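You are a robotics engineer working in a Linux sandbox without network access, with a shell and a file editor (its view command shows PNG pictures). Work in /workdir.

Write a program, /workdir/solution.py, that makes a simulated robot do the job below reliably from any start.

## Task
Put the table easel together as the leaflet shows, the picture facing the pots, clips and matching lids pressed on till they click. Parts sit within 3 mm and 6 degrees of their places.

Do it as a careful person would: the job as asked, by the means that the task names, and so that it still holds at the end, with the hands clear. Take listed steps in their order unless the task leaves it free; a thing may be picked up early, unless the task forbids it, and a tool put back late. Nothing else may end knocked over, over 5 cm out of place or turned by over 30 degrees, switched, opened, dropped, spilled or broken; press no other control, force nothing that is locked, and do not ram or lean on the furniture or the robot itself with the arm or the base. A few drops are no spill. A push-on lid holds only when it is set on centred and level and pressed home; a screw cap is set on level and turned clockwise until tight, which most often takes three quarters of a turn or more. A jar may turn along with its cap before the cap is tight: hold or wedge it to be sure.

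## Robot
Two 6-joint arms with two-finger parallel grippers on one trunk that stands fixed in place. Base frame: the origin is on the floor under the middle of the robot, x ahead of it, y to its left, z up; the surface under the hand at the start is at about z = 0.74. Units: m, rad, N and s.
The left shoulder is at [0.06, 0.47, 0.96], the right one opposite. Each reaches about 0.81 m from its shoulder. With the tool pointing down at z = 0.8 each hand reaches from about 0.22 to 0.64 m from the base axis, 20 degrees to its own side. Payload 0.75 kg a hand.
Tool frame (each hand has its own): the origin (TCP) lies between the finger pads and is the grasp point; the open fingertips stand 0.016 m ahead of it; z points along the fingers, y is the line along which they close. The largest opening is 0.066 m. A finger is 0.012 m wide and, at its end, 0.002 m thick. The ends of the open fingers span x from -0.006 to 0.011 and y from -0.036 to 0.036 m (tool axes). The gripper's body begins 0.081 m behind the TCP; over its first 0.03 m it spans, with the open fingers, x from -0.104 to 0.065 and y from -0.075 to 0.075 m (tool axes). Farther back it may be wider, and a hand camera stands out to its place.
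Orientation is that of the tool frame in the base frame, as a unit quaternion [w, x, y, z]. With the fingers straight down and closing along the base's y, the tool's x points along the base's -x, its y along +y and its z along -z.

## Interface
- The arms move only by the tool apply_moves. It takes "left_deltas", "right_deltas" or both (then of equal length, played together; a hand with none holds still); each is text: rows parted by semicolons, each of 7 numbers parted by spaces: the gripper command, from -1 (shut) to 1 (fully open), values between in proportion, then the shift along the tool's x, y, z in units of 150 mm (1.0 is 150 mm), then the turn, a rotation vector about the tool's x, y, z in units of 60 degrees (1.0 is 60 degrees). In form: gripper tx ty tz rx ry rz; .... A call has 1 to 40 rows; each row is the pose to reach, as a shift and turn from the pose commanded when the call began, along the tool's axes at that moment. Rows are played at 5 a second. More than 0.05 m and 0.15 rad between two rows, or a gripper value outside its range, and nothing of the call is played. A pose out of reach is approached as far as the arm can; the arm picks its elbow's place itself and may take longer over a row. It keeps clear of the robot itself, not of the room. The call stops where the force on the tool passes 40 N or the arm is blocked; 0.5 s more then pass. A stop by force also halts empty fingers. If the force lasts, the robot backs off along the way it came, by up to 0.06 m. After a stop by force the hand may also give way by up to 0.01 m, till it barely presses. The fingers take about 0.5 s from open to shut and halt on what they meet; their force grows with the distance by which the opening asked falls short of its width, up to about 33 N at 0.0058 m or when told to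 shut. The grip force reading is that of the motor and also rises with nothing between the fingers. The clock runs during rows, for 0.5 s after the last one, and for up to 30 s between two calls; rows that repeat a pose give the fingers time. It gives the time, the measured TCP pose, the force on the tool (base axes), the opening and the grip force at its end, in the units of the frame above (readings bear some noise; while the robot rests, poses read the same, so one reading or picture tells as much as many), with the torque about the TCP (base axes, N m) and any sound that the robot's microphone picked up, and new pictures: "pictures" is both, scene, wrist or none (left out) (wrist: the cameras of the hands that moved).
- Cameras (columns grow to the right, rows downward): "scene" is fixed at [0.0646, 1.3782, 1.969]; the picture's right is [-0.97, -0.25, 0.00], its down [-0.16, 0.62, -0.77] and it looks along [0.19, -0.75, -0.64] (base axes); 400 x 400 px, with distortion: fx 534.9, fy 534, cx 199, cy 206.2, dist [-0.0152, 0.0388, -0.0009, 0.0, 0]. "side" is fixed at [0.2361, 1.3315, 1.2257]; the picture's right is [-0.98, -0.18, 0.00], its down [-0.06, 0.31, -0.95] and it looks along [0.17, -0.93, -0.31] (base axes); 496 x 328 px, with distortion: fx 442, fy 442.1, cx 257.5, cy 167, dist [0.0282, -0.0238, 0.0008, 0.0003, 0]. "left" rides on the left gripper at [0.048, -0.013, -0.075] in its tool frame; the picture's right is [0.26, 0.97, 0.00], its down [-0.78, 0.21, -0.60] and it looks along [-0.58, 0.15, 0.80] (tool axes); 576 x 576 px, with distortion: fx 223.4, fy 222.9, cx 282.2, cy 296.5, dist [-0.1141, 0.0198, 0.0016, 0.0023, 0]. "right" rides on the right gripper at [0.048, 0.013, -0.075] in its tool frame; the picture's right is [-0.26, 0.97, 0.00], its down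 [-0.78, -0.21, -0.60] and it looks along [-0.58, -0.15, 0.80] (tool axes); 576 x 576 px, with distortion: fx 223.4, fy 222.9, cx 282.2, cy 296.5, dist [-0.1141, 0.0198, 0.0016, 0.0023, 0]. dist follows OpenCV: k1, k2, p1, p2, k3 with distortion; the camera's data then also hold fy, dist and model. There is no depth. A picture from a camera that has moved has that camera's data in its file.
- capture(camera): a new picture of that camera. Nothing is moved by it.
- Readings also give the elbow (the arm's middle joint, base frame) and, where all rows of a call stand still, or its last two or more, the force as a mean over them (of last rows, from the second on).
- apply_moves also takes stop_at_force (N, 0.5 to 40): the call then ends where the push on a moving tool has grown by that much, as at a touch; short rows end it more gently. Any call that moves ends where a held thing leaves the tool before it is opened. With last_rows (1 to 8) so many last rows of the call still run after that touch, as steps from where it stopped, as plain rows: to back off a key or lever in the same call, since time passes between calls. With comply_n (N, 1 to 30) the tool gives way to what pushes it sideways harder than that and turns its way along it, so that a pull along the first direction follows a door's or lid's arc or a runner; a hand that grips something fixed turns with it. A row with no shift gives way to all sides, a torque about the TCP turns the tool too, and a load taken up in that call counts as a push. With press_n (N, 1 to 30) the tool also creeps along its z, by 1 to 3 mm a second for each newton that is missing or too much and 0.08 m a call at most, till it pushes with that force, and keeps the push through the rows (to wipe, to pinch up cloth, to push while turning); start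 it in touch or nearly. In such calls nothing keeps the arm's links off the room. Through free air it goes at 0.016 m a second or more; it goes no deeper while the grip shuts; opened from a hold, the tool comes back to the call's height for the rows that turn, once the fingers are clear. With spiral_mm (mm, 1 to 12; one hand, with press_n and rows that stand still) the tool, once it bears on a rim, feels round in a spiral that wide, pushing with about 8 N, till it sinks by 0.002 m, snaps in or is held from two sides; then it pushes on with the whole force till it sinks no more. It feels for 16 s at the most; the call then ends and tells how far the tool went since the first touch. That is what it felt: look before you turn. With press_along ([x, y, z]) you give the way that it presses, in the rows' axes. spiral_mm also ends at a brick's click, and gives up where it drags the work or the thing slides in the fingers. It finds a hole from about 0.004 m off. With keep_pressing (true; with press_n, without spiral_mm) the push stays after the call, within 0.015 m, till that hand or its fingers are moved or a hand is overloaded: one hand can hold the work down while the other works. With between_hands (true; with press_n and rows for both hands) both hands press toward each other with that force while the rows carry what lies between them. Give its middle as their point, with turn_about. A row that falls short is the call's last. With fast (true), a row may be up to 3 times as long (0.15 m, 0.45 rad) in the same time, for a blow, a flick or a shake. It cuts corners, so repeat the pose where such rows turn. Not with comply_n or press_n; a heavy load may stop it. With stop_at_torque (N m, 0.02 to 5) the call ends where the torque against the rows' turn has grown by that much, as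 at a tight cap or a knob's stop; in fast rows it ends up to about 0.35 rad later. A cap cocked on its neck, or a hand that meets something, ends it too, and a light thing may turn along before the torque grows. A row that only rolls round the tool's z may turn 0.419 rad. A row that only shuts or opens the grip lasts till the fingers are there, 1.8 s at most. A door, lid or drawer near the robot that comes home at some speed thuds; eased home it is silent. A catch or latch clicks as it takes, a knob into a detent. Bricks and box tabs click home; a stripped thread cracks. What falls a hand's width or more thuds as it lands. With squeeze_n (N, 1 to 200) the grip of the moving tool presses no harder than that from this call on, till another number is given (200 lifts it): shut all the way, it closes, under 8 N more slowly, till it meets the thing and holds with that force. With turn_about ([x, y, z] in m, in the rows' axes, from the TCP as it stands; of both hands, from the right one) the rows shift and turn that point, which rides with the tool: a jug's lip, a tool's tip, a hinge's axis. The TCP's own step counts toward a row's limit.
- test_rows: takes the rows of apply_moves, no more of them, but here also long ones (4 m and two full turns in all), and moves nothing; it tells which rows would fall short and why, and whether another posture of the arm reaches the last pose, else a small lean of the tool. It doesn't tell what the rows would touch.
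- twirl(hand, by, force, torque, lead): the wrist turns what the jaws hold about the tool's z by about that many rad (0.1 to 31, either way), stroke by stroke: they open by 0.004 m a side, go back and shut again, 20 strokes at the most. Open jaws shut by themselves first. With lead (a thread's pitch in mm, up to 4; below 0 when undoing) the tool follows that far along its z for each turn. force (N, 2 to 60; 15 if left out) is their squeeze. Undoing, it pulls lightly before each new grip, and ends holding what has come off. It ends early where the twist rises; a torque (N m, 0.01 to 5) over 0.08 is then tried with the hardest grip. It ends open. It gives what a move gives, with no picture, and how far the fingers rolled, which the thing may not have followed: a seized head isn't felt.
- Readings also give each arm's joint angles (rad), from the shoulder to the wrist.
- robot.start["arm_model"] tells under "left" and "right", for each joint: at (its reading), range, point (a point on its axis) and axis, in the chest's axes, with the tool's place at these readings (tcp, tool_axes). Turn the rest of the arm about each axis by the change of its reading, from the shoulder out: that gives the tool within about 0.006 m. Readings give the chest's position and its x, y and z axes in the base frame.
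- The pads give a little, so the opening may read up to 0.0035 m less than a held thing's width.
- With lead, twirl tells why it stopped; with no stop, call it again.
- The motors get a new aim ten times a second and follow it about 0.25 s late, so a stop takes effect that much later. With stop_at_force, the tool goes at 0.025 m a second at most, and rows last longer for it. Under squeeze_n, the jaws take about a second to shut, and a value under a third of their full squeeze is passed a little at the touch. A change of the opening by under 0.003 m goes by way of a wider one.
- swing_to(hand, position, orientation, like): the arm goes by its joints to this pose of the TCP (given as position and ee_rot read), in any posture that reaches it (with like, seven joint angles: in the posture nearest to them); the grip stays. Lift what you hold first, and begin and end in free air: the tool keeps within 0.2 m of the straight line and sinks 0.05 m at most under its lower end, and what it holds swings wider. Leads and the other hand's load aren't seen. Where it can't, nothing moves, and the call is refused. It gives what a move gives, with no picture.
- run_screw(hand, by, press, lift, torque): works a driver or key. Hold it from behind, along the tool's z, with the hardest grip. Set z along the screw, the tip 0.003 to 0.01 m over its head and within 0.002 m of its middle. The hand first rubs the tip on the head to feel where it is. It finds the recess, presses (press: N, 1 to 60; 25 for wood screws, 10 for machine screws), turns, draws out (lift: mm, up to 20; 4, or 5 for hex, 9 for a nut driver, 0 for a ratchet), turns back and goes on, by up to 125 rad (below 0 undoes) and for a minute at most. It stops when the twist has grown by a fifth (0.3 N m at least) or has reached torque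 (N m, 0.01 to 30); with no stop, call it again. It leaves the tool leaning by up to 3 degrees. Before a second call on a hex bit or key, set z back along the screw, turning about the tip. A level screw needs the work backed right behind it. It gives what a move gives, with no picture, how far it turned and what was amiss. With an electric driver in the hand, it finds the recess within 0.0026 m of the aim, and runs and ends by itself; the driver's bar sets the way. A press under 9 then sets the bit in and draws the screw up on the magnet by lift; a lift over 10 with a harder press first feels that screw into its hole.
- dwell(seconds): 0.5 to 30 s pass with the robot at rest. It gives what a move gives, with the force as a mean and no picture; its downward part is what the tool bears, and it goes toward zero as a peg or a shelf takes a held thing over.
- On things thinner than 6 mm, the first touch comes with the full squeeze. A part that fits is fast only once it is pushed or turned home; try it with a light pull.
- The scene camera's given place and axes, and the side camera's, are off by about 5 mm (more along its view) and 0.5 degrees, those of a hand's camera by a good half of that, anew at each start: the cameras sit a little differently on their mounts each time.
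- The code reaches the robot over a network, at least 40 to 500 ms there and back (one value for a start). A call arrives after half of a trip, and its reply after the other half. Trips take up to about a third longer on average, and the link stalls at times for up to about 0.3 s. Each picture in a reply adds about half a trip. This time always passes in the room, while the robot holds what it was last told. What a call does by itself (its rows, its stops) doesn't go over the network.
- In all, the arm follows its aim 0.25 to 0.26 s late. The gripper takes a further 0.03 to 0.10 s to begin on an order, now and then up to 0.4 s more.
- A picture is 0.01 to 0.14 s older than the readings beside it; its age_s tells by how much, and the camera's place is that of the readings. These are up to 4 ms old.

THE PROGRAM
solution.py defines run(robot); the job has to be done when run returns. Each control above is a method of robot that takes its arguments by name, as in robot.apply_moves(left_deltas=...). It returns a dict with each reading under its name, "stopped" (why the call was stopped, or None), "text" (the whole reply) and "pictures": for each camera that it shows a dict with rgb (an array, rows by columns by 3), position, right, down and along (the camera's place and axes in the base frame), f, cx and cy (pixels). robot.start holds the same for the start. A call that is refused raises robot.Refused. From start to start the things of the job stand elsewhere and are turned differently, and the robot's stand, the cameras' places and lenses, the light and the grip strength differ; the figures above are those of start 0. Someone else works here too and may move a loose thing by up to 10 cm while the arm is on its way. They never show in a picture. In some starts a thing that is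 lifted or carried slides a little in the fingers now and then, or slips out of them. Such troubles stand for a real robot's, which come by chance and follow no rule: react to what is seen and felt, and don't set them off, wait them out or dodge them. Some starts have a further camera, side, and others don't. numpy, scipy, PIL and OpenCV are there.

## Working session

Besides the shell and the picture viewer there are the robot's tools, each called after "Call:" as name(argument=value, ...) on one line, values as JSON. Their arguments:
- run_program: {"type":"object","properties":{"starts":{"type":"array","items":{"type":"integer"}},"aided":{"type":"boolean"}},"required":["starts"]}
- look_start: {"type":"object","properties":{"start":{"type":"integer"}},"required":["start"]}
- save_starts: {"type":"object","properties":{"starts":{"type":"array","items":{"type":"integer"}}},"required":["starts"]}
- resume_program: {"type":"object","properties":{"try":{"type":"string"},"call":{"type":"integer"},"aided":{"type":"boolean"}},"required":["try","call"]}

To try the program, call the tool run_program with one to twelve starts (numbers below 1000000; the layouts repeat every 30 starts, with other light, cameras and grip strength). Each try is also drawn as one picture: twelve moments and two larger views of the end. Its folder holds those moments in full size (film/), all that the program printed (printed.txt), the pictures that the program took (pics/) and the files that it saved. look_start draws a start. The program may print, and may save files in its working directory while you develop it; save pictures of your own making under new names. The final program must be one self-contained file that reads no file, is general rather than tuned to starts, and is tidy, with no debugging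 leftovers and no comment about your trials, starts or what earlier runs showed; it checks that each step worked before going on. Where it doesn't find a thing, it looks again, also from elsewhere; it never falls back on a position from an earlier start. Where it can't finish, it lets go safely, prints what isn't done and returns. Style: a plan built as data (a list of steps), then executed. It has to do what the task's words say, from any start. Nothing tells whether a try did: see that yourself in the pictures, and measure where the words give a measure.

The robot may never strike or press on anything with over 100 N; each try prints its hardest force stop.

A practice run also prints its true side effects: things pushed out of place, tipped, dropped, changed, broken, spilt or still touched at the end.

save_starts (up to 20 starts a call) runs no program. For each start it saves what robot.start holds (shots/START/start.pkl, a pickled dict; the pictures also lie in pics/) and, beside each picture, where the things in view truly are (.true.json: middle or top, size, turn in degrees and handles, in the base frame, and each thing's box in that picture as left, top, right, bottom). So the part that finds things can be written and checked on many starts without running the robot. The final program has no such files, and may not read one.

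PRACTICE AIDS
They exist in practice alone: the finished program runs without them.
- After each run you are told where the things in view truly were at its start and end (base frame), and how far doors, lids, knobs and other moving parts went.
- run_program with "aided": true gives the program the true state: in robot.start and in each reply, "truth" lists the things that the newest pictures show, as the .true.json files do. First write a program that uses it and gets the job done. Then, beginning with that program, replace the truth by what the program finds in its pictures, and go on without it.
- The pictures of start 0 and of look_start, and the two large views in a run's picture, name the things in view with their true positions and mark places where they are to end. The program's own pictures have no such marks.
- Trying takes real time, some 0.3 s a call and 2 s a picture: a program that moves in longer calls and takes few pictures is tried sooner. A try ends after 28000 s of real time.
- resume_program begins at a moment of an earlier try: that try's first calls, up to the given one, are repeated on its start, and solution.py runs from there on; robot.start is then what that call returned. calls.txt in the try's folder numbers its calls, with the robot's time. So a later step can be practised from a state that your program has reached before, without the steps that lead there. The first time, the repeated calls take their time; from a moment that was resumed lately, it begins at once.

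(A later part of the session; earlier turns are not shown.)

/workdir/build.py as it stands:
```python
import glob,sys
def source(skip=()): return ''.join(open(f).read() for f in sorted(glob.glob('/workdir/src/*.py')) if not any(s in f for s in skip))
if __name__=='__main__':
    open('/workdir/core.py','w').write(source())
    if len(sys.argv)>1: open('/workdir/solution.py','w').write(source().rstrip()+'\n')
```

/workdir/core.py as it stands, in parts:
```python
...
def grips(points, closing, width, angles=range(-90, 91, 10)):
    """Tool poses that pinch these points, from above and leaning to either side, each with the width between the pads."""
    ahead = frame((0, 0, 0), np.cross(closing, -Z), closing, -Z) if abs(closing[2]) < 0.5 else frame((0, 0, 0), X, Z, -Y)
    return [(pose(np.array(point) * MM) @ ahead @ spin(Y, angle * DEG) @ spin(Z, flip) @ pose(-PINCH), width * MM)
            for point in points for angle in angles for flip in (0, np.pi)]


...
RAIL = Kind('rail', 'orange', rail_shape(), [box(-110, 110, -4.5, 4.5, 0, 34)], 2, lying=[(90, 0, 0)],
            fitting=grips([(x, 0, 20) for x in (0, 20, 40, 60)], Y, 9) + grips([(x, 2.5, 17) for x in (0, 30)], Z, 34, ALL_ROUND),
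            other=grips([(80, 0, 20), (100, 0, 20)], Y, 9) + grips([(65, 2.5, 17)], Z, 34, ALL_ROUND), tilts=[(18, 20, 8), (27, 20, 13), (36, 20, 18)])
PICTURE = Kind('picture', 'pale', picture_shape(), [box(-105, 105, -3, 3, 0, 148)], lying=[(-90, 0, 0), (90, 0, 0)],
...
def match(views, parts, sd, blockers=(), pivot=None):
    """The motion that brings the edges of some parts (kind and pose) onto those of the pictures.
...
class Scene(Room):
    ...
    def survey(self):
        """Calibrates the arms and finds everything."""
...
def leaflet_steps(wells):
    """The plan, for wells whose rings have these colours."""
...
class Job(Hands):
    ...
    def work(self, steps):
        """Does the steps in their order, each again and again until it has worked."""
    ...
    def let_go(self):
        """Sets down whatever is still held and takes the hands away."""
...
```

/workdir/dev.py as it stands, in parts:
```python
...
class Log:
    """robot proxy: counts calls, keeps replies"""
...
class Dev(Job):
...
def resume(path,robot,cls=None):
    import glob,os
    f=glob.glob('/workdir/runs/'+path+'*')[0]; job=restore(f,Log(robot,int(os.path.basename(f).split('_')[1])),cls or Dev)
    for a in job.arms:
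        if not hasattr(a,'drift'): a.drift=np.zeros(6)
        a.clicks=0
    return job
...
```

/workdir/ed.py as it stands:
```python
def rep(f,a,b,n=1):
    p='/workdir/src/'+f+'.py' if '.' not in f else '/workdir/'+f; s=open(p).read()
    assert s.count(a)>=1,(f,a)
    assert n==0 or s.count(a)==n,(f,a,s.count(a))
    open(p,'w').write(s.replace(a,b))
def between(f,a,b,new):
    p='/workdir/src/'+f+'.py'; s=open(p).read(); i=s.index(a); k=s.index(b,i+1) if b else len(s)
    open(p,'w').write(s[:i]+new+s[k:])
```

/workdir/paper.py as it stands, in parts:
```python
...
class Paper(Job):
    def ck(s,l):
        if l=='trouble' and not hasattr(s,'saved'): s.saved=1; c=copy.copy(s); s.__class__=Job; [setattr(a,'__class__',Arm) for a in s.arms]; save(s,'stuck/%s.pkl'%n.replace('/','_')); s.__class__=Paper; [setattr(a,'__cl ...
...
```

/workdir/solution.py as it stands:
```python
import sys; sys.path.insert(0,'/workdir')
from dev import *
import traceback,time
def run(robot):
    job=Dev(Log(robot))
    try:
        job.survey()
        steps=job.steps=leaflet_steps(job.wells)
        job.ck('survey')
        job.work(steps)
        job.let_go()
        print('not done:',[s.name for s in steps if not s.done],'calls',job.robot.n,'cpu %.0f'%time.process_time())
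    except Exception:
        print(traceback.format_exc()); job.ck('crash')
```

```bash
cd /workdir && export OMP_NUM_THREADS=1 && python3 - <<'EOF'
from ed import *
rep('d_parts',"tilts=[(18, 20, 8), (27, 20, 13), (36, 20, 18)]","\n            tilts=[(18, 20, 8), (30, 22, 12), (45, 25, 16)]")
rep('d_parts',"ALL_ROUND), \n","ALL_ROUND),\n")
rep('d_parts',"grips([(80, 0, 20), (100, 0, 20)], Y, 9)","grips([(80, 0, 24), (100, 0, 24)], Y, 9)")
EOF
cat > devrun.py <<'EOF'
import sys; sys.path.insert(0,'/workdir')
from dev import *
def run(robot): main(robot)
EOF
cat >> dev.py <<'EOF'

def main(robot,path=None):
    import traceback,time,contextlib,re
    with open('log.txt','w',buffering=1) as f, contextlib.redirect_stdout(f):
        job=resume(path,robot) if path else Dev(Log(robot))
        try:
            if not path:
                job.survey(); job.steps=leaflet_steps(job.wells); job.ck('survey')
            job.work([s for s in job.steps if not s.done])
            job.let_go()
            print('END not done:',[s.name for s in job.steps if not s.done],'cpu %.0f'%time.process_time())
        except Exception:
            print('\n'.join('END '+l for l in traceback.format_exc().split('\n')[-5:])); job.ck('crash')
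    last=None
    for l in open('log.txt'):
        if re.match('the |no |not |END|.*Refused|.*stopped: [^N]',l) and l!=last: print(l.rstrip()[:150]); last=l
EOF
python3 build.py && cp devrun.py solution.py && (python3 paper.py 16 7 | grep '####' & python3 paper.py 21 26 | grep '####'; wait)
```

```text
##### 21 not done [] 44s
##### 26 not done [] 22s
##### 16 not done [] 32s
##### 7 not done [] 36s
```

Call:
run_program(starts=[2,16,18,26,7,21,10,23])

```text
start 2: the program ran to its end; ended at 760 s after 536 calls; force stops 0; side effects: none; picture: runs/031_start2/film.png
truly, at the start (base frame, m): easel base middle [0.604, -0.042, 0.75], turned -101.0 degrees; green easel side middle [0.572, -0.275, 0.833], turned -72.0 degrees; green easel side middle [0.594, -0.341, 0.833], turned -72.0 degrees; orange cross rail middle [0.547, 0.151, 0.744], turned 19.0 degrees; orange cross rail middle [0.473, 0.341, 0.757], turned 93.0 degrees; picture board middle [0.67, 0.291, 0.828], turned -77.0 degrees; yellow paint pot middle [0.465, -0.395, 0.762], turned 88.0 degrees; red paint pot middle [0.455, -0.257, 0.762], turned -170.0 degrees; brown paint pot middle [0.713, -0.283, 0.762], turned 2.0 degrees; black picture clip middle [0.378, 0.038, 0.755], turned 141.0 degrees; black picture clip middle [0.365, 0.154, 0.755], turned 84.0 degrees; yellow pot lid middle [0.427, -0.096, 0.746], turned -104.0 degrees; red pot lid middle [0.402, -0.451, 0.746], turned 77.0 degrees; brown pot lid middle [0.388, -0.343, 0.746], turned 55.0 degrees; slotted block middle [0.593, -0.305, 0.755], turned -72.0 degrees
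truly, at the end (base frame, m): easel base middle [0.445, -0.025, 0.75], turned -8.0 degrees; green easel side middle [0.538, -0.009, 0.823], turned -8.0 degrees; green easel side middle [0.36, 0.017, 0.823], turned -8.0 degrees; orange cross rail middle [0.453, 0.034, 0.895], turned -8.0 degrees; orange cross rail middle [0.443, -0.039, 0.779], turned -8.0 degrees; picture board middle [0.447, -0.009, 0.855], turned -8.0 degrees; yellow paint pot middle [0.362, -0.08, 0.768], turned -11.0 degrees; red paint pot middle [0.436, -0.091, 0.768], turned 42.0 degrees; brown paint pot middle [0.511, -0.102, 0.768], turned 19.0 degrees; black picture clip middle [0.509, 0.003, 0.92], turned -8.0 degrees; black picture clip middle [0.39, 0.02, 0.92], turned -8.0 degrees; yellow pot lid middle [0.362, -0.08, 0.789], turned -8.0 degrees; red pot lid middle [0.436, -0.091, 0.789], turned -36.0 degrees; brown pot lid middle [0.511, -0.102, 0.789], turned 76.0 degrees; slotted block middle [0.599, -0.304, 0.755], turned -76.0 degrees
   #169 apply_moves stopped: stopped in row 8 (left hand): the held thing left the tool; the commanded pose is now the measured one []
the left arm was held up: stopped in row 8 (left hand): the held thing left the tool; the commanded pose is now the measured one
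the rail has slipped out
the brown pot does not go in
the red lid is not in its place
END not done: [] cpu 122

start 16: the program ran to its end; ended at 772 s after 420 calls; force stops 0; side effects: none; picture: runs/031_start16/film.png
truly, at the start (base frame, m): easel base middle [0.451, -0.071, 0.75], turned -89.0 degrees; green easel side middle [0.525, -0.269, 0.833], turned -111.0 degrees; green easel side middle [0.5, -0.335, 0.833], turned -111.0 degrees; orange cross rail middle [0.658, 0.126, 0.757], turned -105.0 degrees; orange cross rail middle [0.308, 0.121, 0.757], turned -98.0 degrees; picture board middle [0.573, 0.275, 0.828], turned -88.0 degrees; yellow paint pot middle [0.398, -0.478, 0.762], turned -160.0 degrees; red paint pot middle [0.374, -0.34, 0.762], turned 116.0 degrees; brown paint pot middle [0.599, -0.162, 0.762], turned -18.0 degrees; black picture clip middle [0.632, 0.292, 0.755], turned 15.0 degrees; black picture clip middle [0.392, 0.358, 0.755], turned 43.0 degrees; yellow pot lid middle [0.597, -0.443, 0.746], turned -128.0 degrees; red pot lid middle [0.36, -0.25, 0.746], turned 119.0 degrees; brown pot lid middle [0.285, -0.192, 0.746], turned 166.0 degrees; slotted block middle [0.523, -0.306, 0.755], turned -111.0 degrees; slotted rest middle [0.521, 0.273, 0.753], turned -88.0 degrees
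truly, at the end (base frame, m): easel base middle [0.421, 0.036, 0.75], turned -28.0 degrees; green easel side middle [0.355, 0.103, 0.823], turned -28.0 degrees; green easel side middle [0.514, 0.018, 0.823], turned -28.0 degrees; orange cross rail middle [0.415, 0.024, 0.779], turned 152.0 degrees; orange cross rail middle [0.449, 0.088, 0.895], turned 152.0 degrees; picture board middle [0.43, 0.05, 0.856], turned -28.0 degrees; yellow paint pot middle [0.323, 0.011, 0.768], turned -48.0 degrees; red paint pot middle [0.389, -0.023, 0.768], turned 13.0 degrees; brown paint pot middle [0.456, -0.059, 0.768], turned -62.0 degrees; black picture clip middle [0.492, 0.039, 0.921], turned -28.0 degrees; black picture clip middle [0.386, 0.096, 0.921], turned -28.0 degrees; yellow pot lid middle [0.323, 0.011, 0.789], turned -20.0 degrees; red pot lid middle [0.389, -0.023, 0.789], turned -120.0 degrees; brown pot lid middle [0.456, -0.059, 0.789], turned 168.0 degrees; slotted block middle [0.523, -0.305, 0.755], turned -111.0 degrees; slotted rest middle [0.521, 0.273, 0.753], turned -88.0 degrees
END not done: [] cpu 110

start 18: the program ran to its end; ended at 816 s after 518 calls; force stops 0; side effects: none; picture: runs/031_start18/film.png
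truly, at the start (base frame, m): easel base middle [0.568, -0.023, 0.75], turned 97.0 degrees; green easel side middle [0.657, -0.227, 0.833], turned -96.0 degrees; green easel side middle [0.649, -0.297, 0.833], turned -96.0 degrees; orange cross rail middle [0.372, 0.193, 0.757], turned 90.0 degrees; orange cross rail middle [0.342, 0.232, 0.757], turned -92.0 degrees; picture board middle [0.693, 0.282, 0.828], turned -59.0 degrees; yellow paint pot middle [0.36, -0.327, 0.762], turned 80.0 degrees; red paint pot middle [0.369, -0.067, 0.762], turned 12.0 degrees; brown paint pot middle [0.415, -0.437, 0.762], turned -162.0 degrees; black picture clip middle [0.367, -0.01, 0.755], turned -67.0 degrees; black picture clip middle [0.45, 0.159, 0.755], turned 16.0 degrees; yellow pot lid middle [0.339, -0.458, 0.746], turned 62.0 degrees; red pot lid middle [0.457, -0.257, 0.746], turned -82.0 degrees; brown pot lid middle [0.716, -0.458, 0.746], turned -85.0 degrees; slotted block middle [0.664, -0.263, 0.755], turned -96.0 degrees; slotted rest middle [0.648, 0.255, 0.753], turned -59.0 degrees
truly, at the end (base frame, m): easel base middle [0.455, 0.016, 0.75], turned -9.0 degrees; green easel side middle [0.549, 0.031, 0.823], turned -9.0 degrees; green easel side middle [0.371, 0.059, 0.823], turned -9.0 degrees; orange cross rail middle [0.464, 0.075, 0.895], turned 171.0 degrees; orange cross rail middle [0.454, 0.003, 0.779], turned 171.0 degrees; picture board middle [0.457, 0.032, 0.855], turned -9.0 degrees; yellow paint pot middle [0.371, -0.038, 0.768], turned -20.0 degrees; red paint pot middle [0.445, -0.05, 0.768], turned 126.0 degrees; brown paint pot middle [0.52, -0.062, 0.768], turned 103.0 degrees; black picture clip middle [0.52, 0.044, 0.92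], turned -9.0 degrees; black picture clip middle [0.401, 0.062, 0.92], turned 170.0 degrees; yellow pot lid middle [0.371, -0.038, 0.789], turned -155.0 degrees; red pot lid middle [0.445, -0.05, 0.789], turned 118.0 degrees; brown pot lid middle [0.52, -0.062, 0.789], turned -64.0 degrees
the lower rail is not quite in its place
END not done: [] cpu 142

start 26: the program ran to its end; ended at 655 s after 421 calls; force stops 0; side effects: none; picture: runs/031_start26/film.png
truly, at the start (base frame, m): easel base middle [0.426, -0.085, 0.75], turned -93.0 degrees; green easel side middle [0.524, -0.361, 0.833], turned -83.0 degrees; green easel side middle [0.533, -0.43, 0.833], turned -83.0 degrees; orange cross rail middle [0.502, 0.232, 0.771], turned -92.0 degrees; orange cross rail middle [0.399, 0.321, 0.744], turned -94.0 degrees; picture board middle [0.553, 0.23, 0.828], turned -92.0 degrees; yellow paint pot middle [0.274, -0.185, 0.762], turned 92.0 degrees; red paint pot middle [0.338, -0.262, 0.762], turned 91.0 degrees; brown paint pot middle [0.599, -0.247, 0.762], turned 98.0 degrees; black picture clip middle [0.294, 0.088, 0.755], turned 92.0 degrees; black picture clip middle [0.346, 0.188, 0.755], turned 119.0 degrees; yellow pot lid middle [0.366, -0.464, 0.746], turned 28.0 degrees; red pot lid middle [0.356, -0.367, 0.746], turned -6.0 degrees; brown pot lid middle [0.444, -0.549, 0.746], turned 23.0 degrees; slotted rest middle [0.502, 0.232, 0.753], turned -92.0 degrees; slotted block middle [0.539, -0.394, 0.755], turned -83.0 degrees
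truly, at the end (base frame, m): easel base middle [0.369, 0.01, 0.75], turned -37.0 degrees; green easel side middle [0.314, 0.087, 0.823], turned -37.0 degrees; green easel side middle [0.459, -0.02, 0.823], turned -36.0 degrees; orange cross rail middle [0.404, 0.058, 0.895], turned -36.0 degrees; orange cross rail middle [0.361, -0.001, 0.779], turned -36.0 degrees; picture board middle [0.38, 0.024, 0.856], turned -36.0 degrees; yellow paint pot middle [0.269, 0.002, 0.768], turned -48.0 degrees; red paint pot middle [0.329, -0.044, 0.768], turned -48.0 degrees; brown paint pot middle [0.39, -0.09, 0.768], turned 177.0 degrees; black picture clip middle [0.343, 0.075, 0.921], turned -36.0 degrees; black picture clip middle [0.439, 0.004, 0.921], turned -36.0 degrees; yellow pot lid middle [0.269, 0.002, 0.789], turned -99.0 degrees; red pot lid middle [0.329, -0.044, 0.789], turned 4.0 degrees; brown pot lid middle [0.39, -0.09, 0.789], turned 47.0 degrees; slotted block middle [0.538, -0.395, 0.755], turned -84.0 degrees; slotted rest middle [0.503, 0.232, 0.753], turned -93.0 degrees
END not done: [] cpu 100

start 7: the program ran to its end; ended at 737 s after 452 calls; force stops 0; side effects: none; picture: runs/031_start7/film.png
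truly, at the start (base frame, m): easel base middle [0.569, -0.004, 0.75], turned 179.0 degrees; green easel side middle [0.497, -0.254, 0.833], turned -86.0 degrees; green easel side middle [0.502, -0.324, 0.833], turned -86.0 degrees; orange cross rail middle [0.38, 0.323, 0.757], turned 122.0 degrees; orange cross rail middle [0.717, 0.314, 0.757], turned 82.0 degrees; picture board middle [0.637, 0.256, 0.828], turned -111.0 degrees; yellow paint pot middle [0.387, -0.185, 0.762], turned -105.0 degrees; red paint pot middle [0.358, -0.057, 0.762], turned 43.0 degrees; brown paint pot middle [0.302, -0.366, 0.762], turned 86.0 degrees; black picture clip middle [0.299, 0.029, 0.755], turned -127.0 degrees; black picture clip middle [0.359, 0.136, 0.755], turned 38.0 degrees; yellow pot lid middle [0.607, -0.474, 0.746], turned 48.0 degrees; red pot lid middle [0.537, -0.448, 0.746], turned 86.0 degrees; brown pot lid middle [0.5, -0.524, 0.746], turned -4.0 degrees; slotted block middle [0.511, -0.288, 0.755], turned -86.0 degrees; slotted rest middle [0.588, 0.275, 0.753], turned -111.0 degrees
truly, at the end (base frame, m): easel base middle [0.424, 0.071, 0.75], turned -25.0 degrees; green easel side middle [0.355, 0.135, 0.823], turned -25.0 degrees; green easel side middle [0.518, 0.059, 0.823], turned -25.0 degrees; orange cross rail middle [0.449, 0.124, 0.895], turned 155.0 degrees; orange cross rail middle [0.418, 0.059, 0.779], turned -25.0 degrees; picture board middle [0.43, 0.086, 0.855], turned -25.0 degrees; yellow paint pot middle [0.328, 0.042, 0.768], turned 117.0 degrees; red paint pot middle [0.397, 0.01, 0.768], turned -127.0 degrees; brown paint pot middle [0.463, -0.023, 0.768], turned -75.0 degrees; black picture clip middle [0.493, 0.079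, 0.92], turned -25.0 degrees; black picture clip middle [0.385, 0.13, 0.92], turned -25.0 degrees; yellow pot lid middle [0.328, 0.042, 0.789], turned -143.0 degrees; red pot lid middle [0.397, 0.01, 0.789], turned -135.0 degrees; brown pot lid middle [0.463, -0.023, 0.789], turned 104.0 degrees; slotted block middle [0.51, -0.288, 0.755], turned -86.0 degrees
the clip is not in its place
END not done: [] cpu 119

start 21: the program ran to its end; ended at 804 s after 479 calls; force stops 0; side effects: none; picture: runs/031_start21/film.png
truly, at the start (base frame, m): easel base middle [0.571, 0.046, 0.75], turned -2.0 degrees; green easel side middle [0.623, -0.137, 0.833], turned -115.0 degrees; green easel side middle [0.594, -0.201, 0.833], turned -115.0 degrees; orange cross rail middle [0.641, 0.293, 0.757], turned -76.0 degrees; orange cross rail middle [0.5, 0.313, 0.771], turned -76.0 degrees; picture board middle [0.601, 0.339, 0.828], turned -76.0 degrees; yellow paint pot middle [0.367, -0.059, 0.762], turned 0.0 degrees; red paint pot middle [0.324, 0.109, 0.762], turned -69.0 degrees; brown paint pot middle [0.427, -0.346, 0.762], turned 78.0 degrees; black picture clip middle [0.405, 0.405, 0.755], turned -87.0 degrees; black picture clip middle [0.358, 0.188, 0.755], turned -55.0 degrees; yellow pot lid middle [0.547, -0.321, 0.746], turned -33.0 degrees; red pot lid middle [0.374, -0.163, 0.746], turned 180.0 degrees; brown pot lid middle [0.473, -0.163, 0.746], turned 133.0 degrees; slotted rest middle [0.55, 0.326, 0.753], turned -76.0 degrees
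truly, at the end (base frame, m): easel base middle [0.416, 0.081, 0.75], turned -22.0 degrees; green easel side middle [0.51, 0.074, 0.823], turned -22.0 degrees; green easel side middle [0.343, 0.141, 0.823], turned -22.0 degrees; orange cross rail middle [0.411, 0.068, 0.779], turned 158.0 degrees; orange cross rail middle [0.438, 0.136, 0.895], turned 158.0 degrees; picture board middle [0.421, 0.097, 0.855], turned -22.0 degrees; yellow paint pot middle [0.322, 0.047, 0.768], turned -100.0 degrees; red paint pot middle [0.392, 0.018, 0.768], turned -143.0 degrees; brown paint pot middle [0.461, -0.009, 0.768], turned -33.0 degrees; black picture clip middle [0.484, 0.093, 0.921], turned 157.0 degrees; black picture clip middle [0.372, 0.138, 0.921], turned -22.0 degrees; yellow pot lid middle [0.322, 0.047, 0.789], turned -69.0 degrees; red pot lid middle [0.392, 0.018, 0.789], turned -173.0 degrees; brown pot lid middle [0.461, -0.009, 0.789], turned 141.0 degrees; slotted rest middle [0.55, 0.326, 0.753], turned -76.0 degrees
the base is not between the fingers
END not done: [] cpu 129

start 10: the program ran to its end; ended at 597 s after 252 calls; force stops 0; side effects: none; picture: runs/031_start10/film.png
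truly, at the start (base frame, m): easel base middle [0.52, 0.076, 0.75], turned 176.0 degrees; green easel side middle [0.58, -0.177, 0.833], turned -87.0 degrees; green easel side middle [0.583, -0.247, 0.833], turned -87.0 degrees; orange cross rail middle [0.63, 0.313, 0.757], turned -122.0 degrees; orange cross rail middle [0.296, 0.241, 0.757], turned -89.0 degrees; picture board middle [0.585, 0.363, 0.828], turned -104.0 degrees; yellow paint pot middle [0.344, -0.245, 0.762], turned -146.0 degrees; red paint pot middle [0.689, -0.083, 0.762], turned -3.0 degrees; brown paint pot middle [0.477, -0.319, 0.762], turned -81.0 degrees; black picture clip middle [0.409, 0.377, 0.755], turned 127.0 degrees; black picture clip middle [0.361, 0.468, 0.755], turned 5.0 degrees; yellow pot lid middle [0.442, -0.148, 0.746], turned -120.0 degrees; red pot lid middle [0.459, -0.224, 0.746], turned 15.0 degrees; brown pot lid middle [0.352, -0.159, 0.746], turned 90.0 degrees; slotted rest middle [0.534, 0.376, 0.753], turned -104.0 degrees
truly, at the end (base frame, m): easel base middle [0.444, 0.072, 0.75], turned -23.0 degrees; green easel side middle [0.372, 0.134, 0.824], turned -23.0 degrees; green easel side middle [0.538, 0.063, 0.823], turned -23.0 degrees; orange cross rail middle [0.391, -0.387, 0.757], turned -35.0 degrees; orange cross rail middle [0.467, 0.126, 0.895], turned 157.0 degrees; picture board middle [0.585, 0.363, 0.828], turned -104.0 degrees; yellow paint pot middle [0.344, -0.245, 0.762], turned -146.0 degrees; red paint pot middle [0.689, -0.083, 0.762], turned -3.0 degrees; brown paint pot middle [0.477, -0.319, 0.762], turned -81.0 degrees; black picture clip middle [0.409, 0.377, 0.755], turned 127.0 degrees; black picture clip middle [0.361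, 0.468, 0.755], turned 5.0 degrees; yellow pot lid middle [0.442, -0.148, 0.746], turned -120.0 degrees; red pot lid middle [0.459, -0.224, 0.746], turned 15.0 degrees; brown pot lid middle [0.352, -0.159, 0.746], turned 90.0 degrees; slotted rest middle [0.534, 0.376, 0.753], turned -104.0 degrees
the rail has slipped out
   #153 apply_moves stopped: stopped in row 1 (left hand): the held thing left the tool; the commanded pose is now the measured one []
the rail is not between the fingers
the left arm finds no free way
the left arm was held up: None
END not done: ['lower rail', 'picture', 'left clip', 'right clip', 'yellow pot', 'red pot', 'brown pot', 'yellow lid', 'red lid', 'brown lid'] cpu 163

start 23: the program ran to its end; ended at 1062 s after 582 calls; force stops 0; side effects: none; picture: runs/031_start23/film.png
truly, at the start (base frame, m): easel base middle [0.422, 0.1, 0.75], turned 173.0 degrees; green easel side middle [0.49, -0.222, 0.833], turned -90.0 degrees; green easel side middle [0.489, -0.292, 0.833], turned -90.0 degrees; orange cross rail middle [0.262, 0.453, 0.757], turned -110.0 degrees; orange cross rail middle [0.622, 0.297, 0.757], turned 91.0 degrees; picture board middle [0.487, 0.378, 0.828], turned -66.0 degrees; yellow paint pot middle [0.699, -0.215, 0.762], turned -51.0 degrees; red paint pot middle [0.608, 0.049, 0.762], turned -5.0 degrees; brown paint pot middle [0.319, -0.076, 0.762], turned 94.0 degrees; black picture clip middle [0.311, 0.298, 0.755], turned 67.0 degrees; black picture clip middle [0.261, 0.282, 0.755], turned 5.0 degrees; yellow pot lid middle [0.593, -0.078, 0.746], turned -105.0 degrees; red pot lid middle [0.446, -0.113, 0.746], turned -114.0 degrees; brown pot lid middle [0.279, -0.422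, 0.746], turned 9.0 degrees; slotted rest middle [0.439, 0.357, 0.753], turned -66.0 degrees; slotted block middle [0.5, -0.257, 0.755], turned -90.0 degrees
truly, at the end (base frame, m): easel base middle [0.386, 0.083, 0.75], turned -41.0 degrees; green easel side middle [0.337, 0.164, 0.823], turned -41.0 degrees; green easel side middle [0.473, 0.046, 0.823], turned -41.0 degrees; orange cross rail middle [0.377, 0.073, 0.779], turned -41.0 degrees; orange cross rail middle [0.425, 0.128, 0.895], turned 139.0 degrees; picture board middle [0.396, 0.096, 0.855], turned -41.0 degrees; yellow paint pot middle [0.286, 0.082, 0.768], turned 12.0 degrees; red paint pot middle [0.343, 0.033, 0.768], turned 46.0 degrees; brown paint pot middle [0.399, -0.017, 0.768], turned -43.0 degrees; black picture clip middle [0.455, 0.072, 0.92], turned -41.0 degrees; black picture clip middle [0.364, 0.151, 0.92], turned -41.0 degrees; yellow pot lid middle [0.286, 0.082, 0.789], turned -41.0 degrees; red pot lid middle [0.343, 0.033, 0.789], turned -109.0 degrees; brown pot lid middle [0.399, -0.017, 0.789], turned -1.0 degrees; slotted rest middle [0.439, 0.357, 0.753], turned -66.0 degrees; slotted block middle [0.5, -0.256, 0.755], turned -91.0 degrees
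   #113 apply_moves stopped: stopped in row 7 (left hand): the held thing left the tool; the commanded pose is now the measured one []
the left arm was held up: stopped in row 7 (left hand): the held thing left the tool; the commanded pose is now the measured one
the rail has slipped out
the yellow pot does not go in
the red pot is not in its place
the red pot does not go in
the right arm finds no free way
no hand can bring the yellow lid there
END not done: [] cpu 147
```

```bash
cd /workdir; ls; wc -l src/*
```

```text
__pycache__
an1.py
an2.py
base.py
build.py
cal005.py
cal012.pkl
campose005.pkl
colours.pkl
core.py
dev.py
devrun.py
ed.py
feas.py
feas2.py
fitarm.py
fitbase.py
fitdim.py
layouts.py
meas.py
mkscenes.py
mont.py
o1.txt
o2.txt
off.py
paper.py
pics
runs
scenes
shots
solution.py
src
start0
stuck
t1.py
t10.py
t11.py
t2.py
t3.py
t4.py
t5.py
t6.py
t7.py
t8.py
t9.py
v
why.py
z.py
   108 src/a_pose.py
    69 src/b_kin.py
   109 src/c_shape.py
   202 src/d_parts.py
   122 src/e_view.py
   122 src/f_match.py
   146 src/f_seek.py
   177 src/g_arm.py
   185 src/h_room.py
   178 src/i_scene.py
   203 src/j_plan.py
   164 src/k_hand.py
   115 src/k_insert.py
   115 src/k_relay.py
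   191 src/l_job.py
  2206 total
```

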